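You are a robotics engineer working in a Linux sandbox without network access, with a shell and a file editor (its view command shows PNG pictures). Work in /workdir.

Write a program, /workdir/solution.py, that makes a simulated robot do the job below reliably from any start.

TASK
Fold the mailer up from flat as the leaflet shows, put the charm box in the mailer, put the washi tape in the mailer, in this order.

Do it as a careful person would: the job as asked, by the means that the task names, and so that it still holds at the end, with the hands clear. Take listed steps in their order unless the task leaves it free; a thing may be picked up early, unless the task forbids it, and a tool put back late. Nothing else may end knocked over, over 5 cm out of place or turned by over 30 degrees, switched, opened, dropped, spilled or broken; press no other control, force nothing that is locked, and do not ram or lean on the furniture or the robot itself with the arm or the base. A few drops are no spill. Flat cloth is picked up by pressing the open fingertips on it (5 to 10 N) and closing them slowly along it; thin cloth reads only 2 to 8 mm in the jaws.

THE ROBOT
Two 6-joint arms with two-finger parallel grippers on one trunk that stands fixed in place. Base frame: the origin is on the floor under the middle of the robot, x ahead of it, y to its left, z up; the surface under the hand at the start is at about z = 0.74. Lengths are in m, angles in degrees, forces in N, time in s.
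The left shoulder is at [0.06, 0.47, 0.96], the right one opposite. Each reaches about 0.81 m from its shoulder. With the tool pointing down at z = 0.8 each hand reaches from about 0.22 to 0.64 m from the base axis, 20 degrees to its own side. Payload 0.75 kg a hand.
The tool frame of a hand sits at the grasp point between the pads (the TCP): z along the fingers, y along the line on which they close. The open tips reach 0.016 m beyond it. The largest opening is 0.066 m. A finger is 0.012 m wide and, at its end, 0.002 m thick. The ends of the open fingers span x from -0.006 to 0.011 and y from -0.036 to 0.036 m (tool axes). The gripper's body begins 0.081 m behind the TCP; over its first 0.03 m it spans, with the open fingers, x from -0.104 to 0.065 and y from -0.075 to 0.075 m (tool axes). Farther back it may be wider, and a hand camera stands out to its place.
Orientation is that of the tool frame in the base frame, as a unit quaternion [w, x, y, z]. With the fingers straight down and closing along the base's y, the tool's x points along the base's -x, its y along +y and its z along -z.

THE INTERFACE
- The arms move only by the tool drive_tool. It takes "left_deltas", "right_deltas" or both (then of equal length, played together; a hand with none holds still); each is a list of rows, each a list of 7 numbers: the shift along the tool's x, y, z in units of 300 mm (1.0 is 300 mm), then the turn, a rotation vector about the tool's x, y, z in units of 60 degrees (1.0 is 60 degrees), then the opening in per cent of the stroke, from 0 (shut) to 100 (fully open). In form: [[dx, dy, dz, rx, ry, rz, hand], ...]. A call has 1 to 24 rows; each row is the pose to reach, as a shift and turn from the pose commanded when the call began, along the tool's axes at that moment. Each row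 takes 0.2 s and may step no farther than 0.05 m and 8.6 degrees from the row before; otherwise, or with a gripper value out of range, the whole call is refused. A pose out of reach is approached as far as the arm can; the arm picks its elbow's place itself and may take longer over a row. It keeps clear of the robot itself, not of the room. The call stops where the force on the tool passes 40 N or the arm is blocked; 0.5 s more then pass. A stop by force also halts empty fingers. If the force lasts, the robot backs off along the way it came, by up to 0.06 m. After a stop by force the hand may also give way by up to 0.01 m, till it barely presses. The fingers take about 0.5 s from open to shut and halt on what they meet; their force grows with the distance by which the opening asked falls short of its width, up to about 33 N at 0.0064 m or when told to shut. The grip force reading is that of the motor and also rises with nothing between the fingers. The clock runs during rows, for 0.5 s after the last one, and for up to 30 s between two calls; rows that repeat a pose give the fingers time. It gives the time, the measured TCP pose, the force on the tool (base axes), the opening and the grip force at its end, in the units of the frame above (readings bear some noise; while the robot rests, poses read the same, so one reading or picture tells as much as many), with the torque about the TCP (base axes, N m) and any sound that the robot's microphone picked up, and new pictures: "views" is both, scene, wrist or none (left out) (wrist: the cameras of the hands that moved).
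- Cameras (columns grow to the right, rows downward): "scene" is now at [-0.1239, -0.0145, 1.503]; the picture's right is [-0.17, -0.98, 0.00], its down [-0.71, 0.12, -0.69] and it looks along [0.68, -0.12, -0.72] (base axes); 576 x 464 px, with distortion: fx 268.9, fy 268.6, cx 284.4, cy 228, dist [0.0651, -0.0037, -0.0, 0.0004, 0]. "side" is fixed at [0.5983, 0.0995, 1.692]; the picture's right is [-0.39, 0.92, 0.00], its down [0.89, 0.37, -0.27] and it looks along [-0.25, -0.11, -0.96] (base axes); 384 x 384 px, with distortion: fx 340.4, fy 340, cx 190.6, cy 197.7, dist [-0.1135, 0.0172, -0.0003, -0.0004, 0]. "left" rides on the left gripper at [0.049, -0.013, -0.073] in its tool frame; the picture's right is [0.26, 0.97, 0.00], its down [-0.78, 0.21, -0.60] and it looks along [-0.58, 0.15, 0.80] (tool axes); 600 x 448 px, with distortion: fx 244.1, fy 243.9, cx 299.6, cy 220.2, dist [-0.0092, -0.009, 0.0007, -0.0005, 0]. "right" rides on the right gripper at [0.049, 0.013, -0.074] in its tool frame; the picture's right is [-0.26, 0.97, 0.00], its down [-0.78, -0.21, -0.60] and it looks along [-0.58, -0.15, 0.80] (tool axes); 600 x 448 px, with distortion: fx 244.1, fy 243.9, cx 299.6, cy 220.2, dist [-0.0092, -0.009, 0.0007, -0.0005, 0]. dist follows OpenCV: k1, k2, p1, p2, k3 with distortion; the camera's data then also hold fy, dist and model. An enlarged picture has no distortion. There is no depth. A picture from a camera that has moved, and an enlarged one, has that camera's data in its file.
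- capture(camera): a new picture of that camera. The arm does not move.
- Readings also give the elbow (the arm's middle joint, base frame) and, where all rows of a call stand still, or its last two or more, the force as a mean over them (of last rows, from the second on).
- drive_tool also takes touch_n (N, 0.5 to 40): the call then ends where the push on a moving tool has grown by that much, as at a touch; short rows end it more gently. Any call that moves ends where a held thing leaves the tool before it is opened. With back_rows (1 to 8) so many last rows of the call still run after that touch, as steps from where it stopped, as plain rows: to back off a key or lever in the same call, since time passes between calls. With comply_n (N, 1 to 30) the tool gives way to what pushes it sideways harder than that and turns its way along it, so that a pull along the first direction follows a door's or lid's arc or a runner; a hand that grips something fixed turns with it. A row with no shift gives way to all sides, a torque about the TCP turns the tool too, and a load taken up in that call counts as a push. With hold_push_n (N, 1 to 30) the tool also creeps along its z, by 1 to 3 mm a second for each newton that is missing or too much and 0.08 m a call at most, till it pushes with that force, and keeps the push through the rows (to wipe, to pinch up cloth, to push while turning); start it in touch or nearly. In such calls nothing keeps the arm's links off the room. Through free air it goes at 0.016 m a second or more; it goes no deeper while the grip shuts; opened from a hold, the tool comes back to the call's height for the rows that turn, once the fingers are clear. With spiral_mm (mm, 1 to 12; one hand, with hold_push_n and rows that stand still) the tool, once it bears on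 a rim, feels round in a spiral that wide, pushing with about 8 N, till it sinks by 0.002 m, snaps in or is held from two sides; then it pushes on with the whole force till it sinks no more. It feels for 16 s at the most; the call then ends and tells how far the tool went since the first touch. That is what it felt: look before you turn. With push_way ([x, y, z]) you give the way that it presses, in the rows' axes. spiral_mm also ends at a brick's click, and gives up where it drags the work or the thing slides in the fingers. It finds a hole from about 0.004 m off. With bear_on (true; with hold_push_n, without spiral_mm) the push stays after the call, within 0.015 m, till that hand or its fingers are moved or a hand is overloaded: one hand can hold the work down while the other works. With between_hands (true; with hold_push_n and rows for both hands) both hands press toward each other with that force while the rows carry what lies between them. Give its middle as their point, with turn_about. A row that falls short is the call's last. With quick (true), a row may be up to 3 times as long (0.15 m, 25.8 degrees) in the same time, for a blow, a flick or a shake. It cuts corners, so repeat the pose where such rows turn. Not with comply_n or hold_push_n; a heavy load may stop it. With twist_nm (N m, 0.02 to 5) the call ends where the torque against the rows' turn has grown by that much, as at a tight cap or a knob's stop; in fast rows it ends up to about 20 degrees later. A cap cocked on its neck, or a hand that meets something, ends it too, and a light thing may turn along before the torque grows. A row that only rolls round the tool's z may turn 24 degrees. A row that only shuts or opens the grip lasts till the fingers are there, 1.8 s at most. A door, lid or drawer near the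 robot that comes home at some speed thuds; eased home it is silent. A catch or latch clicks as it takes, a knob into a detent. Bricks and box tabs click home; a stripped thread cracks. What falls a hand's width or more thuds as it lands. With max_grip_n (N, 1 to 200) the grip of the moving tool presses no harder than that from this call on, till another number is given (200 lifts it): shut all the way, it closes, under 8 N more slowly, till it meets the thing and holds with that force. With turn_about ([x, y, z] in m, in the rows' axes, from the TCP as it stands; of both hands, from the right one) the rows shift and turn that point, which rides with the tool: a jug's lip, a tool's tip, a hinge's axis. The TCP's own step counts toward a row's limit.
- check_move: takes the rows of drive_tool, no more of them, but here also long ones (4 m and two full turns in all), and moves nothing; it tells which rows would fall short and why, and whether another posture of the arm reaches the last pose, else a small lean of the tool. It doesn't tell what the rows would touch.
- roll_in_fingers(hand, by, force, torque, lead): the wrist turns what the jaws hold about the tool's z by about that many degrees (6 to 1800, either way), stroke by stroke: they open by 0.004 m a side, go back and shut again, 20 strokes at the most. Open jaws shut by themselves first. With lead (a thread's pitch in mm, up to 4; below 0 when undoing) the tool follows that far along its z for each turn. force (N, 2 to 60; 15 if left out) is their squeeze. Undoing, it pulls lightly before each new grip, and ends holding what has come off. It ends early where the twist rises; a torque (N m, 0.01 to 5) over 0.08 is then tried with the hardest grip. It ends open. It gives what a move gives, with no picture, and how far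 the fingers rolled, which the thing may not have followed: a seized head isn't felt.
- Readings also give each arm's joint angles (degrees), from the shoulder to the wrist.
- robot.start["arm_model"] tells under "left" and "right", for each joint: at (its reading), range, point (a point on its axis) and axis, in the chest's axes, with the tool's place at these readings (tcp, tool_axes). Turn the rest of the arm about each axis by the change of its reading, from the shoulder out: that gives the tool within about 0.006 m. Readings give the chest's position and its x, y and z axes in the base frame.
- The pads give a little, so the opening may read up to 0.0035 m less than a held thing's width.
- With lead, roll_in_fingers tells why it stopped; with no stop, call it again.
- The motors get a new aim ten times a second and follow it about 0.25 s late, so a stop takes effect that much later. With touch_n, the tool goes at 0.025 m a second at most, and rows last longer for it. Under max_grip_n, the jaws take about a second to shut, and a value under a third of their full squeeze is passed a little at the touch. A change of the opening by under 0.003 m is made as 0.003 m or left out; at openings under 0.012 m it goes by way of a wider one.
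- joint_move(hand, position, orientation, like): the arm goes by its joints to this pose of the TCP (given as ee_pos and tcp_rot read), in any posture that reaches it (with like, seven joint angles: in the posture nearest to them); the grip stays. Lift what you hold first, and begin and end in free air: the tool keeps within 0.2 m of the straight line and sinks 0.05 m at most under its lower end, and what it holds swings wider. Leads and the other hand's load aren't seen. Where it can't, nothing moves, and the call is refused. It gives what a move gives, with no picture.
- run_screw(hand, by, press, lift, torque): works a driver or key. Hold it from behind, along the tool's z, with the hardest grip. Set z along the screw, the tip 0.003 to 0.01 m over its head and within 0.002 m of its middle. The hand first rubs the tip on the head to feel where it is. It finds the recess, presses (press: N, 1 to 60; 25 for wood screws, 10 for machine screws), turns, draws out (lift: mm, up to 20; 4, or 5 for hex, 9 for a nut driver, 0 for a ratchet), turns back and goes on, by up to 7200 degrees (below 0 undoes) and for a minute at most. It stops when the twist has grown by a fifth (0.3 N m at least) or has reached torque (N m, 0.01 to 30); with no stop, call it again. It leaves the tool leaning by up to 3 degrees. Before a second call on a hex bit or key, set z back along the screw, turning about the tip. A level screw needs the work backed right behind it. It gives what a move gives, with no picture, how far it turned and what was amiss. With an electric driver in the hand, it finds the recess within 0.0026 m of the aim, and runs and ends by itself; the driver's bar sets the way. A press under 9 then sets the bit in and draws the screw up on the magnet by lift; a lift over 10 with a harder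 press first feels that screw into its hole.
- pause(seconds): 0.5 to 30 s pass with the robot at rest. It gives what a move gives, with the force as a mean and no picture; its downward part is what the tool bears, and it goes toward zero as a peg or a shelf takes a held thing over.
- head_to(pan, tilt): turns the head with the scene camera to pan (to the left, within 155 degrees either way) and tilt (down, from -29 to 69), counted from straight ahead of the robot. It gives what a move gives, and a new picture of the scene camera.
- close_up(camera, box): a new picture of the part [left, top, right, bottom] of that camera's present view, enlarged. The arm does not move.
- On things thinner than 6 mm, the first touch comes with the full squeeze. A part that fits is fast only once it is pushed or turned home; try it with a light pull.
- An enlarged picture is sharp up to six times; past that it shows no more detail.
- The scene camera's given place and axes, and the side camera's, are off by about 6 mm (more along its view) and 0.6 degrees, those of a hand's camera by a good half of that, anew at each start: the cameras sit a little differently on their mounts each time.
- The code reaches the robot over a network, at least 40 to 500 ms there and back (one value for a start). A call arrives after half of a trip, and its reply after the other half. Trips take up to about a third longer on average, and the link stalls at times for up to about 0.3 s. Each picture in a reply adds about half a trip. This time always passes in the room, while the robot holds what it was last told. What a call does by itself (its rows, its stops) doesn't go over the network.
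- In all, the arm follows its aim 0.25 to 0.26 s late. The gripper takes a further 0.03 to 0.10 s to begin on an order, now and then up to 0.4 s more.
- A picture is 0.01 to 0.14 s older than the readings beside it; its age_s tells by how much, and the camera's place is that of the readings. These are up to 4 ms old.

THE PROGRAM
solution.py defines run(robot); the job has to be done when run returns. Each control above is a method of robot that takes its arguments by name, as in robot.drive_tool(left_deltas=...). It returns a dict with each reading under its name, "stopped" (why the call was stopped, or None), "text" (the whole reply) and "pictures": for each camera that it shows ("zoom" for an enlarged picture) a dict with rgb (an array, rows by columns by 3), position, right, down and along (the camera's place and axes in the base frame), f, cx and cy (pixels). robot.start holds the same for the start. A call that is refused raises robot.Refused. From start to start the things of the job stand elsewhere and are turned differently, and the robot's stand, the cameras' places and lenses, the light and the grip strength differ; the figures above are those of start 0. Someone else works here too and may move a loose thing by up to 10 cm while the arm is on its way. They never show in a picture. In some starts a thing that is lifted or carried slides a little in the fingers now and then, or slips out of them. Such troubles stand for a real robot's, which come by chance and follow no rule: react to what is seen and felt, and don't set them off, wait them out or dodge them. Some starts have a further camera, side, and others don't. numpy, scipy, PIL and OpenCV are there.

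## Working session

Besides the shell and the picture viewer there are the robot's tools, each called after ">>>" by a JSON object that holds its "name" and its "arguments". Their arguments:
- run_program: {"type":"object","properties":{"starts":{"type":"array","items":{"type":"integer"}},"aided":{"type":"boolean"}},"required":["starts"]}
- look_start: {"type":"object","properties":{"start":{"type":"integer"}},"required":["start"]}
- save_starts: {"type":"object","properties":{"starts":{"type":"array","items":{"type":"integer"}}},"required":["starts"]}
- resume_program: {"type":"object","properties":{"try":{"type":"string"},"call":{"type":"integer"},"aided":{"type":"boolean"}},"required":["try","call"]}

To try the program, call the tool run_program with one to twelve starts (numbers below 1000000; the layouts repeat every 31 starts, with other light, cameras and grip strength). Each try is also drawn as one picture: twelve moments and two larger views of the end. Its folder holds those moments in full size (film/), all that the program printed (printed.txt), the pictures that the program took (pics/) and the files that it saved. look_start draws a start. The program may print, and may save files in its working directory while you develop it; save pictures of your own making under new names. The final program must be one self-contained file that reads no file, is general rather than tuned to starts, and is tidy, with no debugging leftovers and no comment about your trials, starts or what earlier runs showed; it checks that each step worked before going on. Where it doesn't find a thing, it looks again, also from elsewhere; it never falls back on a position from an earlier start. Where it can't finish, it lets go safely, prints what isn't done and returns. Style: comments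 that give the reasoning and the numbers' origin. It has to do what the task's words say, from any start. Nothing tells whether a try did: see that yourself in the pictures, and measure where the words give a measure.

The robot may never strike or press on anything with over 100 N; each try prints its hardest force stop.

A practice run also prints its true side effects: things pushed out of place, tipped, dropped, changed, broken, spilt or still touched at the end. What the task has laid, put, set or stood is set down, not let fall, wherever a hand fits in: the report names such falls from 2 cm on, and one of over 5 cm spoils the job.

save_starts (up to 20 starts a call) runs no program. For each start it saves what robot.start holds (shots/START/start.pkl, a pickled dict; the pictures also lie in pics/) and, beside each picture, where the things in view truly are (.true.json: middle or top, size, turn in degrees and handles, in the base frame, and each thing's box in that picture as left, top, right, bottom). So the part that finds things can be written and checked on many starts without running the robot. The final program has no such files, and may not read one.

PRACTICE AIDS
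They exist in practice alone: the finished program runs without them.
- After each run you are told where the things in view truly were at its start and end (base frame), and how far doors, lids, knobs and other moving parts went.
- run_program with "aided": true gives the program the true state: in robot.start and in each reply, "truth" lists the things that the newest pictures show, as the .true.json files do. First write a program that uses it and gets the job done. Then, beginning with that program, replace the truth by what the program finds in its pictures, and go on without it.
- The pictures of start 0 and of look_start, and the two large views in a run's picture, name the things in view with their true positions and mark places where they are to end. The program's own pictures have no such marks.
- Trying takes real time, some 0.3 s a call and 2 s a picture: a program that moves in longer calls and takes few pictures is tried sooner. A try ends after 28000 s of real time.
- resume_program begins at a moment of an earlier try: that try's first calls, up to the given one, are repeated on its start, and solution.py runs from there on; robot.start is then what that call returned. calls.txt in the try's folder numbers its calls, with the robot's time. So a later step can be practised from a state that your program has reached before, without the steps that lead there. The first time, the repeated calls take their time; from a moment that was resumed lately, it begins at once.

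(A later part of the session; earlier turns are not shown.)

```bash
cd /workdir/src; cat a_core.py b_see.py
```

```text
"""Fold a roll-end mailer up from its flat blank, then put the charm box and the washi tape in it.

The arms are soft and their joint readings are degrees off, so the program first calibrates
arms and cameras on the flat blank. It then follows the leaflet: long walls up, ears in, side
walls up and rolled over the ears till their tabs click into the floor. One hand holds the
floor down while the other folds. Before and after every fold a model of the mailer is fitted
to a picture; a fold that has not taken is made again.

Lengths are in m, forces in N. Joint angles are in radians, all other angles in degrees.
"""
import re
from collections import Counter
from contextlib import suppress
from dataclasses import astuple, dataclass, replace
from functools import partial

import cv2
import numpy as np
from scipy.optimize import least_squares
from scipy.spatial import cKDTree

X, Y, Z = np.eye(3)
DEG = np.pi / 180
TABLE = 0.74            # height of the table top
TIP = 0.016             # the fingertips lie this far beyond the TCP
STROKE = 0.066          # widest opening
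HOVER = 0.1             # fingertips at this height pass over standing walls
LEFT, RIGHT = 1, -1     # hands and ends of the mailer, by the sign of their y
BACK, FRONT = 1, -1     # long walls, by the sign of their x
HAND_NAME = {LEFT: "left", RIGHT: "right"}


class Blocked(Exception):
    """A move was stopped or fell short."""


class Moved(Exception):
    """A thing is no longer where it was seen."""


class GiveUp(Exception):
    """The job cannot be finished."""


# ---------------------------------------------------------------- geometry

def turn(vector):
    """Rotation matrix of a rotation vector (radians)."""
    return cv2.Rodrigues(np.asarray(vector, float))[0]


def turn_of(matrix):
    """Rotation vector of a rotation matrix."""
    return cv2.Rodrigues(np.ascontiguousarray(matrix))[0].ravel()


def from_quaternion(quaternion):
    w, v = quaternion[0], np.array(quaternion[1:], float)
    return turn(v * 2 * np.arctan2(np.linalg.norm(v), w) / max(np.linalg.norm(v), 1e-12))


def polar(angle):
    return np.array([np.cos(angle * DEG), np.sin(angle * DEG)])


def length(vector):
    return float(np.linalg.norm(vector))


@dataclass
class Place:
    """A frame on the table top: z counts from the table, yaw from the base's x."""
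    x: float = 0.0
    y: float = 0.0
    yaw: float = 0.0

    @property
    def point(self):
        return np.array([self.x, self.y])

    @property
    def axes(self):
        return turn(self.yaw * DEG * Z)

    def to_base(self, points):
        return np.asarray(points, float) @ self.axes.T + [self.x, self.y, TABLE]

    def from_base(self, points):
        return (np.asarray(points, float) - [self.x, self.y, TABLE]) @ self.axes

    def changed(self, name, by):
        return replace(self, **{name: getattr(self, name) + by})

    def towards(self, other, part):
        return Place(*(a + (b - a) * part for a, b in zip(astuple(self), astuple(other))))

    def distance(self, other, radius=0.12):
        """How far a point at that radius can lie apart in the two frames."""
        return length(self.point - other.point) + radius * abs(self.yaw - other.yaw) * DEG


DOWN = np.diag([-1.0, 1.0, -1.0])       # fingers straight down, closing along y


def jaws_along(hand, lean, pitch=0.0):
    """Tool axes with the jaws along y. The tips lean towards the middle and pitch towards +x."""
    return turn(-hand * lean * DEG * X) @ turn(-pitch * DEG * Y) @ DOWN


def jaws_across(hand, lean, pitch=0.0):
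    """As jaws_along, but the jaws close along x, and the camera is on the outer side."""
    return turn(-pitch * DEG * Y) @ turn(-hand * lean * DEG * X) @ turn(-hand * 90 * DEG * Z) @ DOWN


# ---------------------------------------------------------------- arms

# Links and joint ranges as robot.start["arm_model"] gives them; its third joint is fixed.
UPPER_ARM, FOREARM, WRIST_TO_TCP = np.array([0.06, 0.0, 0.3]), 0.3, 0.1997
JOINT_LOW = DEG * np.array([-175, -104, 13, -175, -105, -175])
JOINT_HIGH = DEG * np.array([175, 70, 178, 175, 126, 175])
# How the joints follow their aim, fitted to commanded and measured poses: the sag per N m of
# the arm's weight, the lag from friction, and the stiffness (N m per radian) against a push.
SAG = DEG * np.array([0, 0.14, 0.16, 0.6, 0.5, 0])
FRICTION = DEG * np.array([0.22, 0.75, 0.52, 0.25, 0.2, 0.35])
STIFFNESS = np.array([100, 220, 200, 15, 35, 12.0])


@dataclass
class Aim:
    """A waypoint for one hand, in the frame of the move."""
    tip: tuple                  # where the working fingertip is to be
    axes: np.ndarray            # tool axes
    gap: float = 0.0            # opening
    finger: int = 0             # the working finger, by the sign of its tool y; 0: between the tips
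    push: tuple = (0, 0, 0)     # force that the fingertip is to exert there
    squeeze: bool = False       # shut the jaws on something as thick as gap
    swing: bool = False         # go by the joints, which keeps big turns clear of the wrist's limits


def lever(finger, gap):
    """The working fingertip in tool axes."""
    return np.array([0, finger * gap / 2, TIP])


class Arm:
    """Kinematics of one arm, and the difference between what is asked, read and true."""

    def __init__(self, hand, reply):
        self.hand, self.name = hand, HAND_NAME[hand]
        self.shoulder = np.array([0.06, 0.47 * hand, 0.96])
        self.offset = np.zeros(6)       # true joint angles less their readings
        self.mount = np.zeros(6)        # true place of the hand's camera less the given one
        self.read(reply)
        self.settle()

    def chain(self, q):
        """TCP, tool axes, and a point on and the direction of each joint's axis."""
        up = -self.hand * Z
        a = turn(q[0] * up)
        b = a @ turn(q[1] * Y)
        c = b @ turn(q[2] * Y)
        d = c @ turn(q[3] * up)
        e = d @ turn(q[4] * Y)
        tool = e @ turn(q[5] * up)
        elbow = self.shoulder + b @ UPPER_ARM
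        wrist = elbow + c[:, 2] * FOREARM
        points = np.array([self.shoulder, self.shoulder, elbow, wrist, wrist, wrist])
        axes = np.array([up, b @ Y, c @ Y, d @ up, e @ Y, tool @ up])
        return wrist + tool[:, 2] * WRIST_TO_TCP, tool, points, axes

    def forward(self, q):
        return self.chain(q)[:2]

    def inverse(self, tcp, tool, near=None):
        """Joint angles with the elbow up, and the wrist bent forwards or else as in near."""
        reach = tcp - WRIST_TO_TCP * tool[:, 2] - self.shoulder
        upper, kink = length(UPPER_ARM), np.arctan2(UPPER_ARM[0], UPPER_ARM[2])
        bend = np.arccos(np.clip((reach @ reach - upper ** 2 - FOREARM ** 2) / (2 * upper * FOREARM), -1, 1))
        tilt = np.arctan2(length(reach[:2]), reach[2]) - np.arctan2(
            FOREARM * np.sin(bend), upper + FOREARM * np.cos(bend))
        heading = np.arctan2(reach[1], reach[0])
        w = (turn(heading * Z) @ turn((tilt + bend) * Y)).T @ tool
        q = np.array([-self.hand * heading, tilt - kink, bend + kink,
                      -self.hand * np.arctan2(w[1, 2], w[0, 2]), np.arccos(np.clip(w[2, 2], -1, 1)),
                      -self.hand * np.arctan2(w[2, 1], -w[2, 0])])
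        if near is None:
            return q
        flipped = q * [1, 1, 1, 1, -1, 1] + [0, 0, 0, np.pi, 0, np.pi]
        changes = [(option - near + np.pi) % (2 * np.pi) - np.pi for option in (q, flipped)]
        return near + min(changes, key=lambda change: np.abs(change).sum())

    def leeway(self, tip, tool):
        """By how many degrees the joints stay inside their ranges with the fingertips there."""
        q = self.inverse(tip - TIP * tool[:, 2], tool)
        # Near its straight position the wrist would have to whirl round, so it stays bent by 15 degrees.
        return min(*(q - JOINT_LOW), *(JOINT_HIGH - q), q[4] - 15 * DEG) / DEG

    def sag(self, q):
        """How far the arm's own weight (three point masses, kg) bends each joint."""
        _, tool, points, axes = self.chain(q)
        shoulder, elbow, wrist = points[1:4]
        torque = np.zeros(6)
        for mass, centre, n in ((0.8, (shoulder + elbow) / 2, 2), (0.9, (elbow + wrist) / 2, 3),
                                (0.9, wrist + 0.07 * tool[:, 2], 6)):
            torque[:n] += (np.cross(centre - points[:n], -9.81 * mass * Z) * axes[:n]).sum(1)
        return SAG * torque

    def read(self, reply):
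        coarse = DEG * np.delete(reply[self.name + "_joint angles"], 2)
        # The pose is given with more digits than the joint angles.
        self.reading = self.inverse(np.array(reply[self.name + "_ee_pos"], float),
                                    from_quaternion(reply[self.name + "_tcp_rot"]), coarse)
        self.opening = reply[self.name + "_finger_gap"]
        self.grip_force = reply[self.name + "_gripper_force"]

    def settle(self):
        """Take the arm's present posture for its aim, as the robot does after a stop."""
        self.q = self.reading + self.offset
        self.command = self.forward(self.reading - self.sag(self.q))
        self.lag = np.zeros(6)
        self.push = np.zeros(3)
        self.gap = self.asked_gap = float(np.clip(self.opening, 0, STROKE))

    def anchor(self):
        """Rows count from the commanded pose, which no reading gives: infer it from where the free arm rests."""
        miss = self.reading + self.offset - self.q
        # Only a part of it is taken, as the friction adds a millimetre of chance.
        self.command = self.forward(self.inverse(*self.command, self.q) + 0.6 * miss)

    def fingertip(self, finger=0):
        """Where the fingertip truly is."""
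        tcp, tool = self.forward(self.reading + self.offset)
        return tcp + tool @ lever(finger, self.opening)

    def command_for(self, q, push, tip):
        """The pose to ask for so that the joints truly come to q while the tip pushes."""
        self.lag = np.clip(self.lag + (q - self.q) / (0.15 * DEG), -1, 1)
        self.q = q
        tcp, tool, points, axes = self.chain(q)
        torque = np.cross(axes, tcp + tool @ tip - points) @ push
        asked = q - self.offset - self.sag(q) + FRICTION * self.lag + torque / STIFFNESS
        return self.forward(np.clip(asked, JOINT_LOW + 0.002, JOINT_HIGH - 0.002))

    def leg(self, aim, place, step):
        """The way to an aim: the number of rows it needs, and a function that makes a row."""
        q0, push0, gap0 = self.q, self.push, self.gap
        tcp0, tool0 = self.forward(q0)
        tip0, tip1 = tcp0 + tool0 @ lever(aim.finger, gap0), place.to_base(aim.tip)
        tool1, push1 = place.axes @ aim.axes, place.axes @ np.array(aim.push, float)
        q1 = self.inverse(tip1 - tool1 @ lever(aim.finger, aim.gap), tool1)
        twist = turn_of(tool0.T @ tool1)
        # A row makes at most 6 degrees, 4 N or 12 mm of opening, so that the arm keeps up.
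        rows = max(length(tip1 - tip0) / step, length(twist) / (6 * DEG), length(push1 - push0) / 4,
                   abs(aim.gap - gap0) / 0.012, np.abs(q1 - q0).max() / (7 * DEG) * aim.swing)

        def row(part):
            self.gap = gap0 + (aim.gap - gap0) * part
            self.push = push0 + (push1 - push0) * part
            tip = lever(aim.finger, self.gap)
            if aim.swing:
                tcp, tool = self.forward(q0 + (q1 - q0) * part)
                tcp = tcp + Z * max(0, min(tip0[2], tip1[2]) - (tcp + tool @ tip)[2])   # no dip on the way
            else:
                tool = tool0 @ turn(twist * part)
                tcp = tip0 + (tip1 - tip0) * part - tool @ tip
            # Openings under 12 mm go by way of wider ones, so none is asked for on the way.
            self.asked_gap = 0.0 if aim.squeeze else max(self.gap, min(aim.gap, 0.012)) * (aim.gap > 0)
            return (*self.command_for(self.inverse(tcp, tool, self.q), self.push, tip), self.asked_gap)

        return rows, row


class Rig:
    """Both arms: turns lists of waypoints into drive_tool calls."""

    def __init__(self, robot):
        self.robot = robot
        self.arms = {hand: Arm(hand, robot.start) for hand in (LEFT, RIGHT)}
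        self.clicks = 0         # heard so far

    def note(self, reply):
        for arm in self.arms.values():
            if arm.name + "_ee_pos" in reply:
                arm.read(reply)
        self.clicks += str(reply.get("heard", "")).count("click")
        return reply

    def move(self, place, paths, step=0.025, wait=0, carrying=False, **options):
        """Take each hand through its waypoints, in step with the other; wait adds rows at rest."""
        rows = {hand: [] for hand in paths}
        for i in range(max(map(len, paths.values()))):
            legs = {hand: self.arms[hand].leg(path[min(i, len(path) - 1)], place, step)
                    for hand, path in paths.items()}
            count = max(1, int(np.ceil(max(need for need, _ in legs.values()) - 1e-6)))
            for hand, (_, row) in legs.items():
                rows[hand] += [row(k / count) for k in range(1, count + 1)]
        return self.play({hand: part + part[-1:] * wait for hand, part in rows.items()}, carrying, options)

    def within_limits(self, rows):
        """Add rows where a step would pass the interface's 0.05 m or 8.6 degrees."""
        last = {hand: self.arms[hand].command for hand in rows}
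        result = {hand: [] for hand in rows}
        for row in zip(*rows.values()):
            steps = {hand: (tcp - last[hand][0], turn_of(last[hand][1].T @ tool), gap)
                     for hand, (tcp, tool, gap) in zip(rows, row)}
            count = int(np.ceil(max(max(length(shift) / 0.048, length(twist) / (8.3 * DEG), 1)
                                    for shift, twist, _ in steps.values())))
            for hand, (shift, twist, gap) in steps.items():
                tcp, tool = last[hand]
                result[hand] += [(tcp + shift * k / count, tool @ turn(twist * k / count), gap)
                                 for k in range(1, count + 1)]
                last[hand] = result[hand][-1][:2]
        return result

    def play(self, rows, carrying, options):
        """Send the rows, 24 to a call. Pictures, if asked for, come with the last call."""
        views = options.pop("views", "none")
        resumed = 0
        while True:
            rows = self.within_limits(rows)
            count = len(next(iter(rows.values())))
            deltas = {}
            for hand, part in rows.items():
                arm = self.arms[hand]
                tcp0, tool0 = arm.command
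                deltas[arm.name + "_deltas"] = [
                    np.r_[tool0.T @ (tcp - tcp0) / 0.3, turn_of(tool0.T @ tool) / (60 * DEG),
                          np.clip(100 * gap / STROKE, 0, 100)].tolist() for tcp, tool, gap in part[:24]]
                arm.command = part[:24][-1][:2]
            reply = self.note(self.robot.drive_tool(**deltas, **options, views=views if count <= 24 else "none"))
            stop = reply["stopped"] or ""
            if "held thing" in stop and not carrying and resumed < 6:
                # Card that swings out from between the fingers counts as a lost load: go on from there.
                resumed += 1
                done = int(re.search(r"row (\d+)", stop).group(1)) - 1
                rows = {hand: rows[hand][done:] if hand in rows else [(*arm.command, arm.asked_gap)] * (count - done)
                        for hand, arm in self.arms.items()}
                for arm in self.arms.values():
                    arm.command = arm.forward(arm.reading - arm.sag(arm.q))
            elif stop or "out of reach" in reply["text"]:
                for hand in self.arms if stop else rows:
                    self.arms[hand].settle()
                raise Blocked(stop or "a pose was out of reach")
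            elif count > 24:
                rows = {hand: part[24:] for hand, part in rows.items()}
            else:
                for arm in map(self.arms.get, rows):
                    if arm.fingertip()[2] > TABLE + 0.8 * HOVER:
                        arm.anchor()
                return reply


# ---------------------------------------------------------------- pictures

CARD_COLOUR = np.array([62, 124, 120])      # red, green and blue, in a camera without a cast


class View:
    """A picture without distortion or colour cast, and where its camera truly was."""

    def __init__(self, picture, gains, error, arm=None):
        self.lens = np.array([[picture["f"], 0, picture["cx"]],
                              [0, picture.get("fy", picture["f"]), picture["cy"]], [0, 0, 1.0]])
        rgb = np.ascontiguousarray(picture["rgb"], np.uint8)
        if picture.get("dist") is not None:
            rgb = cv2.undistort(rgb, self.lens, np.array(picture["dist"], float))
        self.raw = cv2.GaussianBlur(rgb.astype(np.float32), (0, 0), 0.7)
        self.size = np.array(rgb.shape[1::-1])
        self.balance(gains)
        self.arm, self.reading = arm, arm and arm.reading
        tcp, tool = arm.forward(arm.reading) if arm else (np.zeros(3), np.eye(3))
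        self.given_origin = tool.T @ (np.array(picture["position"], float) - tcp)
        self.given_axes = tool.T @ np.column_stack([picture["right"], picture["down"], picture["along"]])
        self.locate(error)

    def balance(self, gains):
        """Take out the colour cast, given the camera's gains for red, green and blue."""
        self.rgb = self.raw * np.float32(gains)
        # Red is the first to be overexposed, and only on pale things. They all have about the table's red to green.
        burnt = self.raw[..., 0] > 248
        self.rgb[burnt, 0] = np.maximum(self.rgb[burnt, 0], 1.12 * self.rgb[burnt, 1])
        red, green, blue = self.rgb.transpose(2, 0, 1)
        self.brightness = (red + green + blue) / 3
        # This is about 0.4 on the card, 0 on the robot and -0.15 on the table.
        self.teal = (green + blue - 2 * red) / (3 * self.brightness + 20)

    def locate(self, error):
        """Place the camera, given the shift and turn by which it sits off on its mount."""
        self.tcp, self.tool = self.arm.forward(self.reading + self.arm.offset) if self.arm else (0, np.eye(3))
        self.origin = self.tcp + self.tool @ (self.given_origin + error[:3])
        self.axes = self.tool @ turn(error[3:]) @ self.given_axes

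    def project(self, points):
        seen = (np.asarray(points) - self.origin) @ self.axes @ self.lens.T
        return seen[..., :2] / np.maximum(seen[..., 2:], 1e-3)

    def on_level(self, pixels, height):
        """The points that these pixels show at that height over the table, and their depths."""
        rays = np.c_[pixels, np.ones(len(pixels))] @ np.linalg.inv(self.lens).T @ self.axes.T
        depth = (TABLE + height - self.origin[2]) / np.minimum(rays[:, 2], -0.02)
        return self.origin + rays * depth[:, None], depth

    def robot_mask(self):
        """The robot: a fifth as bright as the table, colourless, and broader than a card's edge."""
        dark = (self.brightness < 0.45 * np.percentile(self.brightness, 85)) & (self.teal < 0.15)
        return without_slivers(dark, 5)

    def tint(self):
        """How much bluer and how much greener than the bare table each pixel is (log ratios to red)."""
        logs = np.log(cv2.GaussianBlur(self.rgb, (0, 0), 1) + 4)
        tint = logs[..., [2, 1]] - logs[..., :1]
        rows, columns = np.nonzero((self.teal < 0.05) & ~grow(self.robot_mask(), 3))
        x, y, _ = self.on_level(np.c_[columns, rows], 0)[0].T
        on_table = (np.abs(x - 0.48) < 0.2) & (np.abs(y) < 0.55)
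        if on_table.sum() > 1000:
            rows, columns = rows[on_table], columns[on_table]
        return (tint - np.median(tint[rows, columns], axis=0)).transpose(2, 0, 1)

    def card_border(self, place, count):
        """Points, finer than a pixel, where the flat blank ends other than behind the robot."""
        _, labels = cv2.connectedComponents((self.teal > 0.25).astype(np.uint8))
        rows, columns = np.nonzero(labels)
        at = np.abs(place.from_base(self.on_level(np.c_[columns, rows], CARD)[0]))
        # Patches that lie mostly beside the blank are the leaflet's drawings.
        on_blank = np.bincount(labels[rows, columns], np.where((at[:, 0] < 0.135) & (at[:, 1] < 0.25), 1, -2), 1) > 0
        usable = grow(on_blank[labels], 3) & ~grow(self.robot_mask(), 4)
        level = self.teal - 0.08        # a pixel that is half card and half table
        points = []
        for dx, dy in ((1, 0), (0, 1)):
            here, there = level[:-1, :-1], level[dy:level.shape[0] - 1 + dy, dx:level.shape[1] - 1 + dx]
            row, column = np.nonzero((here * there < 0) & usable[:-1, :-1])
            part = here[row, column] / (here[row, column] - there[row, column])
            points.append(np.c_[column + dx * part, row + dy * part])
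        points = np.vstack(points)
        return points[np.linspace(0, len(points) - 1, min(count, len(points))).astype(int)]


def white_balance(views):
    """Balance pictures of one camera so that the card has its usual colour. Returns the gains."""
    lit = np.vstack([view.raw[view.brightness > 0.45 * np.percentile(view.brightness, 85)] for view in views]) + 1
    # Whatever the cast, this is higher by 1.4 on the card than on grey, and still lower on the table.
    hue = np.log(lit[:, 1] * lit[:, 2] / lit[:, 0] ** 2)
    gains = CARD_COLOUR / np.median(lit[hue > np.percentile(hue, 98) - 0.7], axis=0)
    gains /= gains.mean()
    for view in views:
        view.balance(gains)
    return gains


def grow(mask, pixels):
    return cv2.dilate(mask.astype(np.uint8), np.ones((2 * pixels + 1,) * 2)) > 0


def without_slivers(mask, pixels):
    return cv2.morphologyEx(mask.astype(np.uint8), cv2.MORPH_OPEN, np.ones((pixels, pixels))) > 0


def fine_pixels(pixels):
    """Pixel positions in sixteenths, as OpenCV draws them with shift=4."""
    return np.round(16 * np.clip(pixels, -1e5, 1e5)).astype(np.int32)


# ---------------------------------------------------------------- the blank

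# Measured in enlarged pictures. The mailer's frame sits in the middle of its floor, with x
# towards the back wall and y towards the left end.
CARD = 0.003            # thickness
WALL_CREASE = 0.0665    # x of the creases of the long walls
WALL_HEIGHT = 0.0625
EAR_CREASE = 0.1048     # y of the creases of the ears
EAR_LENGTH = 0.0627
SIDE_CREASE = 0.1083    # y of the creases of the side walls
OUTER, RIM, INNER = 0.063, 0.0067, 0.0612   # the three panels of a side wall, from the floor out
# A quarter of the flat blank's outline, and one of the floor's slots.
QUARTER = np.array([(0.129, 0), (0.129, 0.1058), (0.127, 0.1075), (0.1248, 0.1422), (0.1113, 0.1675), (0.073, 0.1675),
                    (0.0697, 0.1645), (0.0694, 0.107), (0.0682, 0.107), (0.068, 0.1727), (0.064, 0.1727),
                    (0.061, 0.2392), (0, 0.2392)])
SLOT = np.array([(0.021, 0.1002), (0.021, 0.1043), (0.049, 0.1043), (0.049, 0.1002), (0.021, 0.1002)])
OUTLINE = cKDTree(np.vstack([np.linspace(a, b, 2 + int(length(b - a) / 0.0003))
                             for line in (QUARTER, SLOT) for a, b in zip(line, line[1:])]))
# The corner of an open finger that the hand's camera sees against the background (tool axes).
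FINGER_CORNER = np.array([0.007, 0.0328, TIP])


def outline_misfit(view, border, place, scale=1.0):
    """How many pixels each border point lies off the outline of the flat blank."""
    points, depth = view.on_level(border, CARD)
    return OUTLINE.query(scale * np.abs(place.from_base(points)[:, :2]))[0] / depth * view.lens[0, 0]


def teal_patch(view):
    """Middle and turn of the biggest teal patch, taken to lie flat; None where there is none."""
    count, labels, stats, _ = cv2.connectedComponentsWithStats((view.teal > 0.15).astype(np.uint8))
    if count < 2:
        return None
    rows, columns = np.nonzero(labels == 1 + np.argmax(stats[1:, cv2.CC_STAT_AREA]))
    points, depth = view.on_level(np.c_[columns, rows], CARD)
    area = depth ** 3       # of a pixel on the table, up to a factor
    spread = np.cov(points[:, :2].T, aweights=area)
    return Place(*np.average(points[:, :2], axis=0, weights=area),
                 np.arctan2(-2 * spread[0, 1], spread[1, 1] - spread[0, 0]) / 2 / DEG)


def find_blank(view):
    """Place of the flat blank, or None where the teal patch has not its outline."""
    guess = teal_patch(view)
    if guess is None:
        return None
    border = view.card_border(guess, 600)

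    def misfit(x):      # the scale is free, as a camera not yet calibrated may be off along its view
        return outline_misfit(view, border, Place(*x[:3]), x[3])

    x = [guess.x, guess.y, guess.yaw, 1]
    for pixels in (6, 2):
        x = least_squares(misfit, x, loss="cauchy", f_scale=pixels, x_scale=[0.01, 0.01, 3, 0.02]).x
    return Place(*x[:3]) if np.mean(misfit(x) < 3) > 0.35 and abs(x[3] - 1) < 0.08 else None


def finger_corners(views):
    """The pixels of the two finger corners: only the fingers are dark in every picture of a hand."""
    view = views[0]
    brightest = np.max([v.brightness for v in views], axis=0)
    rows, columns = np.nonzero(brightest < 0.5 * np.percentile(brightest, 75))
    dark = np.c_[columns, rows]
    corners = []
    for finger in (-1, 1):
        corner = FINGER_CORNER * [1, finger, 1]
        tip, root = view.project(view.tcp + np.array([corner, corner + [0, 0.017 * finger, -0.026]]) @ view.tool.T)
        near = dark[np.linalg.norm(dark - tip, axis=1) < 40]
        corners.append(near[np.argmax(near @ (tip - root))] if len(near) else tip)
    return np.array(corners, float)


def calibrate(hand_views, scene_view, place):
    """Fit joint offsets, camera mounts and the blank's place to pictures of the flat blank.

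    Sets the arms' values. Returns the scene camera's error, the place, and for each picture
    the share of its border that lies on the outline.
    """
    arms = [views[0].arm for views in hand_views]
    corners = [finger_corners(views) for views in hand_views]
    every = [view for views in hand_views for view in views] + [scene_view]
    borders = [view.card_border(place, 150 if view.arm else 600) for view in every]
    # The spread of the errors as the robot's data give it: joints, hand camera, scene camera.
    spread = np.r_[np.tile(np.repeat([2.5 * DEG, 0.003, 0.35 * DEG], [6, 3, 3]), 2), np.repeat([0.006, 0.6 * DEG], 3),
                   0.05, 0.05, 10]

    def misfits(x):
        x = x * spread
        for arm, values in zip(arms, x[:24].reshape(2, 2, 6)):
            arm.offset, arm.mount = values
        for view in every:
            view.locate(view.arm.mount if view.arm else x[24:30])
        at = Place(place.x + x[30], place.y + x[31], place.yaw + x[32])
        return [outline_misfit(view, border, at) for view, border in zip(every, borders)], x[24:30], at

    def residuals(x, scale):
        # Points far off the outline (the leaflet's drawings) count little. A picture's points
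        # share that posture's error of about 1.5 pixels, so together they count as a few.
        terms = [scale * np.sqrt(np.log1p((misfit / scale) ** 2)) * 0.2 for misfit in misfits(x)[0]]
        for (view, *_), seen in zip(hand_views, corners):
            due = view.project(view.tcp + FINGER_CORNER * [[1, -1, 1], [1, 1, 1]] @ view.tool.T)
            terms.append((due - seen).ravel() / 1.5)
        return np.concatenate(terms + [x])

    x = np.zeros(len(spread))
    for scale in (30, 10, 3):
        x = least_squares(residuals, x, args=(scale,), ftol=1e-4, max_nfev=25).x
    misfit, scene_error, place = misfits(x)
    return scene_error, place, [np.mean(m < 4) if len(m) else 0.0 for m in misfit]
```

```bash
cd /workdir/src; cat c_model.py d_things.py e_eyes.py
```

```text
# ---------------------------------------------------------------- the mailer, folded in part

# The creases, with the range (degrees, up and inwards) in which each is looked for. A side
# wall's "curl" is the sum of its two upper creases: 180 when it is rolled over the ears.
CREASES = {**{("wall", side): (0, 130) for side in (BACK, FRONT)},
           **{("ear", side, end): (-90, 150) for side in (BACK, FRONT) for end in (LEFT, RIGHT)},
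           **{("side", end): (0, 100) for end in (LEFT, RIGHT)},
           **{("curl", end): (0, 185) for end in (LEFT, RIGHT)}}


def slab(outline, creased):
    """A panel: its lower and upper face, and which edges are cut rather than creased."""
    faces = np.array([[(x, y, z) for x, y in outline] for z in (0, CARD)])
    return faces, [i for i in range(len(outline)) if i not in creased]


def strip(x0, y0, x1, y1, creased):
    return slab([(-x0, y0), (x0, y0), (x1, y1), (-x1, y1)], creased)


# The panels of the back wall and the left end; the others are their mirror images.
FLOOR_PANEL = strip(WALL_CREASE, -SIDE_CREASE, WALL_CREASE, SIDE_CREASE, (0, 1, 2, 3))
WALL_PANEL = slab([(WALL_CREASE, -EAR_CREASE), (WALL_CREASE, EAR_CREASE), (0.129, EAR_CREASE), (0.129, -EAR_CREASE)],
                  (0, 1, 3))
EAR_PANEL = slab([(0.0694, EAR_CREASE), (0.127, EAR_CREASE), *QUARTER[3:7]], (0,))
OUTER_PANEL = strip(0.068, SIDE_CREASE, 0.068, SIDE_CREASE + OUTER, (0, 2))
RIM_PANEL = strip(0.064, SIDE_CREASE + OUTER, 0.064, SIDE_CREASE + OUTER + RIM, (0, 2))
INNER_PANEL = strip(0.064, SIDE_CREASE + OUTER + RIM, 0.061, SIDE_CREASE + OUTER + RIM + INNER, (0,))


def about_wall_crease(points, angle):
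    """Points that ride on the back wall, when that is folded up by this angle."""
    pivot = np.array([WALL_CREASE, 0, CARD / 2])
    return (np.asarray(points) - pivot) @ turn(angle * DEG * Y) + pivot


def about_cross_crease(points, y, angle):
    """Points beyond a crease across the left end, when that is folded up by this angle."""
    pivot = np.array([0, y, CARD / 2])
    return (np.asarray(points) - pivot) @ turn(-angle * DEG * X) + pivot


def on_ear(points, wall, ear):
    return about_wall_crease(about_cross_crease(points, EAR_CREASE, ear), wall)


def on_side_wall(points, *angles):
    """Points of the outer panel, the rim or the inner panel, by the number of angles given."""
    for y, angle in reversed(list(zip(np.cumsum([SIDE_CREASE, OUTER, RIM]), angles))):
        points = about_cross_crease(points, y, angle)
    return points


@dataclass
class Mailer:
    place: Place
    folds: dict         # the angle of each crease
    radius = 0.14

    def panels(self):
        """Faces and cut edges of all panels, in the mailer's frame."""
        result = [FLOOR_PANEL]
        for side in (BACK, FRONT):
            wall = self.folds["wall", side]
            result.append((about_wall_crease(WALL_PANEL[0], wall) * [side, 1, 1], WALL_PANEL[1]))
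            for end in (LEFT, RIGHT):
                result.append((on_ear(EAR_PANEL[0], wall, self.folds["ear", side, end]) * [side, end, 1], EAR_PANEL[1]))
        for end in (LEFT, RIGHT):
            angles = [self.folds["side", end]] + [self.folds["curl", end] / 2] * 2
            for n, (faces, cuts) in enumerate((OUTER_PANEL, RIM_PANEL, INNER_PANEL), 1):
                result.append((on_side_wall(faces, *angles[:n]) * [1, end, 1], cuts))
        return result

    def changed(self, name, by):
        """A copy with one coordinate of the place, or one crease, changed by that much."""
        if name in self.folds:
            return self.folded({name: float(np.clip(self.folds[name] + by, *CREASES[name]))})
        return Mailer(self.place.changed(name, by), self.folds)

    def folded(self, folds):
        return Mailer(self.place, {**self.folds, **folds})


def drawn(panels, place, view):
    """Which pixels show teal faces. The cameras look down, so high panels are drawn last."""
    mask = np.zeros(view.size[::-1], np.uint8)
    axes, eye = place.axes, place.from_base(view.origin)
    for faces, cuts in sorted(panels, key=lambda panel: panel[0][..., 2].max()):
        pixels = fine_pixels(view.project(faces @ axes.T + [place.x, place.y, TABLE]))
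        for i in cuts:
            j = (i + 1) % faces.shape[1]
            cv2.fillConvexPoly(mask, pixels[[0, 0, 1, 1], [i, j, j, i]], 0, shift=4)
        upper_is_seen = (eye - faces[0, 0]) @ (faces[1, 0] - faces[0, 0]) > 0
        cv2.fillConvexPoly(mask, pixels[int(upper_is_seen)], 1, shift=4)
    return mask


def climb(score, model, creases=(), sizes=(8, 3, 1)):
    """Change place and creases, in steps of so many mm, for as long as the score grows."""
    best = score(model)
    for size in sizes:
        steps = {"x": 0.001 * size, "y": 0.001 * size, "yaw": 0.001 * size / model.radius / DEG,
                 **dict.fromkeys(creases, 2 * size)}
        better = True
        while better:
            better = False
            for name, step in steps.items():
                for trial in (model.changed(name, step), model.changed(name, -step)):
                    value = score(trial)
                    if value > best:
                        model, best, better = trial, value, True
                        break
    return model


def variants(mailer, crease):
    """The mailer with that crease at any angle, and the panels beyond it as they are or in a usual state."""
    name, which, *_ = crease
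    beyond = {"wall": [{("ear", which, end): angle for end in (LEFT, RIGHT)} for angle in (-25, 0, 90)],
              "side": [{("curl", which): angle} for angle in (10, 90, 180)]}.get(name, [])
    return [mailer] + [mailer.folded({crease: angle, **rest})
                       for angle in np.arange(*CREASES[crease], 6.0) for rest in [{}] + beyond]


def fit_mailer(views, guesses, creases=None):
    """The mailer that covers the most teal and the least table, and the share that stays wrong.

    Each guess has its place fitted. Where creases are given, they are tried through their whole
    range, and the others near their guess.
    """
    evidence = [(np.clip((view.teal - 0.08) / 0.15, -1, 1) * ~view.robot_mask()).astype(np.float32) for view in views]

    def cover(mailer):
        panels = mailer.panels()
        return sum(seen.ravel() @ drawn(panels, mailer.place, view).ravel() for view, seen in zip(views, evidence))

    def refined(guess):
        def score(mailer):      # a crease that the pictures tell little about stays as it was guessed
            return cover(mailer) - 2 * sum(abs(mailer.folds[crease] - guess.folds[crease]) for crease in CREASES)

        mailer = climb(cover, guess, sizes=(24, 8, 3, 1))
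        if creases is None:
            return mailer
        for free, sizes in ((creases, (3, 1)), (CREASES, (1, 0.4))):
            for crease in creases:
                mailer = max(variants(mailer, crease), key=score)
            mailer = climb(score, mailer, free, sizes)
        return mailer

    mailer = max(map(refined, guesses), key=cover)
    mask, seen = drawn(mailer.panels(), mailer.place, views[0]) > 0, evidence[0]
    _, patches = cv2.connectedComponents((seen > 0).astype(np.uint8))
    card = np.isin(patches, patches[mask & (seen > 0)])
    wrong = without_slivers((card & ~mask) | (mask & (seen < 0)), 4)
    return mailer, wrong.sum() / max((card & mask).sum(), 1)


# ---------------------------------------------------------------- the things to pack

@dataclass(frozen=True)
class Kind:
    """Size and colour of a thing, measured in enlarged pictures."""
    name: str
    width: float
    thickness: float
    is_round: bool
    coloured: float     # how much of its thickness, from the top, differs from the table in tint
    tint: tuple         # how much bluer and greener than the table that part is


CHARM_BOX = Kind("charm box", 0.05, 0.026, False, 0.012, (0.14, 0.04))      # the lid is cream
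WASHI_TAPE = Kind("washi tape", 0.044, 0.02, True, 0.02, (-0.7, -0.03))     # yellow


@dataclass
class Thing:
    """A thing that lies flat or, after a fall, stands on its edge with its faces towards its y."""
    kind: Kind
    place: Place
    on_edge: bool = False
    radius = 0.03

    @property
    def height(self):
        return self.kind.width if self.on_edge else self.kind.thickness

    @property
    def grip_width(self):
        return self.kind.thickness if self.on_edge else self.kind.width

    def changed(self, name, by):
        return replace(self, place=self.place.changed(name, by))

    def drawn(self, view, whole=False):
        """Which pixels show its coloured part, or the whole of it."""
        kind = self.kind
        rim = polar(np.arange(0, 360, 15)).T if kind.is_round else np.array([(1, 1), (1, -1), (-1, -1), (-1, 1)])
        depth = kind.thickness if whole or self.on_edge else kind.coloured
        points = np.array([(*corner, kind.thickness / 2 - down)
                           for corner in rim * kind.width / 2 for down in (0, depth)])
        points = self.place.to_base((points[:, [0, 2, 1]] if self.on_edge else points) + Z * self.height / 2)
        mask = np.zeros(view.size[::-1], np.uint8)
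        return cv2.fillConvexPoly(mask, cv2.convexHull(fine_pixels(view.project(points))), 1, shift=4)


def bare_or_card(view, bluer, greener):
    """The bare table's tint varies by about 0.03, in shade by twice that."""
    return ((np.abs(bluer) < 0.1) & (np.abs(greener) < 0.08)) | grow(view.teal > 0.2, 3)


def find_thing(view, kind, near=None):
    """The patch of the thing's colour that is most like its outline; None where there is none."""
    bluer, greener = view.tint()
    robot = grow(without_slivers(view.robot_mask() & (bluer > -0.25), 5), 3)    # the tape's dark inside is yellow
    strength = np.where(robot | (view.teal > 0.08) | (np.abs(greener - kind.tint[1]) > 0.15), 0, bluer / kind.tint[0])
    ground = bare_or_card(view, bluer, greener) & ~robot
    best, found = 0.75, None
    # Shade shifts the tints a little, so patches are cut out at several levels.
    for level in (0.45, 0.25, 0.7):
        closed = cv2.morphologyEx((strength > level).astype(np.uint8), cv2.MORPH_CLOSE, np.ones((3, 3)))
        coloured = without_slivers(closed, 3)
        for contour in cv2.findContours(coloured.astype(np.uint8), cv2.RETR_EXTERNAL, cv2.CHAIN_APPROX_NONE)[0]:
            x, y, _ = view.on_level(contour[:, 0].mean(0, keepdims=True), kind.thickness * 0.6)[0][0]
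            on_table = 0.15 < x < 0.78 and abs(y) < 0.7
            if len(contour) < 40 or not on_table or (near and near.distance(Place(x, y), 0) > 0.13):
                continue
            outline = cv2.convexHull(contour) if kind.is_round else contour     # a ring may be broken
            patch = (cv2.drawContours(np.zeros(coloured.shape, np.uint8), [outline], 0, 1, cv2.FILLED) > 0) & ~robot
            if not 0.5 < patch.sum() / max(Thing(kind, Place(x, y)).drawn(view).sum(), 1) < 2:
                continue
            # It must stand out from what is round it, and that must be table or mailer.
            band = grow(patch, 8) & ~grow(patch, 4)
            if ground[band].mean() < 0.4 or np.median(strength[patch]) - np.median(strength[band & ground]) < 0.5:
                continue
            # The robot may hide a part of it, and so may a wall of the mailer.
            evidence = np.select([patch, robot, view.teal > 0.08], [1, 0, -0.25], -1).astype(np.float32).ravel()

            def score(thing):
                return evidence @ thing.drawn(view).ravel()

            for on_edge in (False, True):
                thing = max((Thing(kind, Place(x, y, yaw), on_edge) for yaw in range(-90, 90, 15)), key=score)
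                thing = climb(score, thing, sizes=(4, 1.5, 0.5))
                likeness = score(thing) / patch.sum() - 0.06 * on_edge      # lying flat is far likelier
                if likeness > best:
                    best, found = likeness, thing
    return found


class Room:
    """Where the table is bare, but for the mailer and the movable things, in a scene picture."""
    CELL = 0.004

    def __init__(self, view, movable):
        bare = bare_or_card(view, *view.tint())
        for thing in movable:
            bare |= grow(thing.drawn(view, whole=True), 4)
        self.x, self.y = np.meshgrid(np.arange(0.2, 0.72, self.CELL), np.arange(-0.62, 0.62, self.CELL), indexing="ij")
        pixels = view.project(np.dstack([self.x, self.y, np.full_like(self.x, TABLE)])).astype(np.float32)
        # Slivers are marks on the table. What is out of view counts as taken.
        taken = cv2.remap(without_slivers(~bare, 4).astype(np.uint8), pixels, None, cv2.INTER_NEAREST, borderValue=1)
        self.clearance = self.CELL * cv2.distanceTransform(1 - taken, cv2.DIST_L2, 5)

    def around(self, points):
        """How far these points are from the nearest obstacle or edge."""
        cells = np.round((np.asarray(points)[..., :2] - [self.x[0, 0], self.y[0, 0]]) / self.CELL).astype(int)
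        cells = np.clip(cells, 0, np.array(self.x.shape) - 1)
        return self.clearance[cells[..., 0], cells[..., 1]]


# ---------------------------------------------------------------- looking

BASE = Place()
HANDS_UP = ((0.4, 0.25), (0.35, 0.45), (0.3, 0.2))     # x and outward y; each hides other parts of the table
# Postures for the calibration pictures, spread like those of the folds: the fingertips' x and
# outward y from the blank's middle, their height, and the hand's turn. Inner and outer ones
# alternate, so that with the right hand one step ahead the two stay apart.
SURVEY = [(-0.05, 0.21, 0.16, jaws_along, 25, 0), (-0.06, 0.12, 0.10, jaws_along, 10, 10),
          (-0.07, 0.21, 0.10, jaws_along, 40, 5), (-0.02, 0.10, 0.09, jaws_along, 35, 5),
          (-0.07, 0.22, 0.09, jaws_along, 5, 0), (0.03, 0.14, 0.10, jaws_along, 45, -10),
          (0.04, 0.21, 0.09, jaws_across, 0, 10), (0.06, 0.13, 0.10, jaws_across, 25, -12),
          (0.00, 0.20, 0.18, jaws_across, 5, 0), (0.00, 0.10, 0.09, jaws_across, 15, 0),
          (-0.06, 0.20, 0.10, jaws_across, 25, 8), (-0.04, 0.13, 0.12, jaws_across, 10, -10)]


class Eyes:
    """Takes the pictures, and keeps what they last showed of the mailer."""

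    def __init__(self, rig):
        self.rig = rig
        self.scene_error = np.zeros(6)
        self.gains = dict.fromkeys(("scene", "left", "right"), np.ones(3))
        self.mailer = None
        # The head stays like this from here on, so that one correction serves all its pictures.
        picture = rig.note(rig.robot.head_to(pan=0, tilt=55))["pictures"]["scene"]
        self.scene = View(picture, self.gains["scene"], self.scene_error)

    def zoom(self, middle, half_x, half_y):
        """An enlarged scene picture of the table round that place."""
        corners = self.scene.project([(middle.x + x, middle.y + y, TABLE)
                                      for x in (-half_x, half_x) for y in (-half_y, half_y)])
        low, high = np.clip([corners.min(0), corners.max(0)], 0, self.scene.size - 1).astype(int)
        reply = self.rig.note(self.rig.robot.close_up(camera="scene", box=np.r_[low, high].tolist()))
        return View(reply["pictures"]["zoom"], self.gains["scene"], self.scene_error)

    def from_hands(self, place, paths):
        """Move the hands and take their cameras' pictures there."""
        pictures = self.rig.move(place, paths, step=0.04, wait=1, views="wrist")["pictures"]
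        return [View(pictures[arm.name], self.gains[arm.name], arm.mount, arm) for arm in map(self.rig.arms.get, paths)]

    def raise_hands(self, x=0.4, y=0.25):
        """Both hands so high that the scene camera sees the table under them."""
        self.rig.move(BASE, {hand: [Aim((x, y * hand, 0.27), jaws_along(hand, 10), STROKE, swing=True)]
                             for hand in (LEFT, RIGHT)}, step=0.04)

    def overview(self):
        return self.zoom(Place(0.45, 0), 0.3, 0.5)

    def see_blank(self):
        """A scene picture of the flat blank, and its place."""
        for x, y in HANDS_UP:
            self.raise_hands(x, y)
            view = self.overview()
            self.gains["scene"] = white_balance([view])
            place = teal_patch(view)
            view = place and self.zoom(place, 0.24, 0.3)
            place = view and find_blank(view)
            if place:
                return view, place
        raise GiveUp("no flat mailer is to be seen")

    def calibrate(self):
        """Correct arms and cameras by pictures of the blank, which must lie still meanwhile."""
        for _ in range(3):
            view, place = self.see_blank()
            middle = Place(np.clip(place.x, 0.42, 0.46), np.clip(place.y, -0.04, 0.04))
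            pairs = []
            for i in range(len(SURVEY)):
                paths = {}
                for hand in (LEFT, RIGHT):
                    x, y, z, jaws, lean, pitch = SURVEY[(i + (hand == RIGHT)) % len(SURVEY)]
                    paths[hand] = [Aim((x, y * hand, z), jaws(hand, lean, pitch), STROKE, swing=True)]
                pairs.append(self.from_hands(middle, paths))
            hand_views = list(zip(*pairs))
            for views in hand_views:
                self.gains[views[0].arm.name] = white_balance(views)
            error, place, shares = calibrate(hand_views, view, place)
            if np.percentile(shares, 10) > 0.7:
                self.scene_error = error
                self.scene.locate(error)
                self.mailer = Mailer(place, dict.fromkeys(CREASES, 0.0))
                for arm in self.rig.arms.values():
                    arm.q = arm.q + arm.offset
                return
            for arm in self.rig.arms.values():
                arm.offset, arm.mount = np.zeros(6), np.zeros(6)
        raise GiveUp("the pictures of the flat mailer do not agree")

    def look(self, outcomes=()):
        """Fit the mailer anew. Each outcome gives angles that the creases worked on may now have.

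        From the head a lying and a standing long wall look much alike, so the hands look
        along the mailer from both ends as well.
        """
        creases = [crease for crease in CREASES if crease[0] == "wall" or any(crease in each for each in outcomes)]
        guesses = [self.mailer] + [self.mailer.folded(outcome) for outcome in outcomes]
        for attempt in range(4):
            place = self.mailer.place
            station = Place(np.clip(place.x, 0.36, 0.52), np.clip(place.y, -0.1, 0.1), np.clip(place.yaw, -15, 15))
            views = self.from_hands(station, {
                hand: [Aim((0, 0.2 * hand, 0.14 + 0.02 * attempt), jaws_across(hand, 20, 10), STROKE, swing=True)]
                for hand in (LEFT, RIGHT)})
            self.mailer, wrong = fit_mailer([self.zoom(place, 0.17, 0.27)] + views, guesses, creases)
            if wrong < 0.02 and self.mailer.place.distance(place) < 0.06:
                return
            guesses = [Mailer(self.mailer.place, guess.folds) for guess in guesses] + [self.mailer]
            if wrong >= 0.02:
                creases = list(CREASES)
        if wrong > 0.1:
            raise GiveUp("the mailer's shape cannot be made out")

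    def glance(self):
        """The mailer in a new scene picture, its folds taken as they were."""
        return fit_mailer([self.zoom(self.mailer.place, 0.17, 0.27)], [self.mailer])[0]

    def confirm(self, tolerance=0.006):
        """A last glance before a hand comes down on the mailer, as someone may have moved it."""
        if self.glance().place.distance(self.mailer.place) > tolerance:
            raise Moved("the mailer has been moved")

    def locate(self):
        """Follow the finished mailer to wherever it is now."""
        for _ in range(4):
            last, self.mailer = self.mailer, self.glance()
            if self.mailer.place.distance(last.place) < 0.02:
                break
        return self.mailer

    def search(self):
        """Pictures of the table from ever more places. Only a hand can see behind the mailer's walls."""
        for x, y in HANDS_UP:
            self.raise_hands(x, y)
            yield self.overview()
            for middle in (0.35, -0.35, 0):
                yield self.zoom(Place(0.45, middle), 0.3, 0.3)
        place = self.mailer.place
        for hand in (LEFT, RIGHT):
            # The hand's camera looks forwards, so the hand stays on the near side of what it is to see.
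            for x, y in ((place.x - 0.04, place.y * hand), (0.3, 0.3), (0.42, 0.3), (0.42, 0.48), (0.5, 0.1)):
                yield from self.from_hands(BASE, {hand: [
                    Aim((x, y * hand, 0.18), jaws_along(hand, 15, -10), STROKE, swing=True)]})
            self.raise_hands()

    def find(self, kind):
        for view in self.search():
            thing = find_thing(view, kind)
            if thing and not view.arm:
                thing = find_thing(self.zoom(thing.place, 0.15, 0.2), kind, thing.place)
            if thing:
                if view.arm:
                    self.raise_hands()
                return thing
        raise GiveUp(f"the {kind.name} is not to be seen")
```

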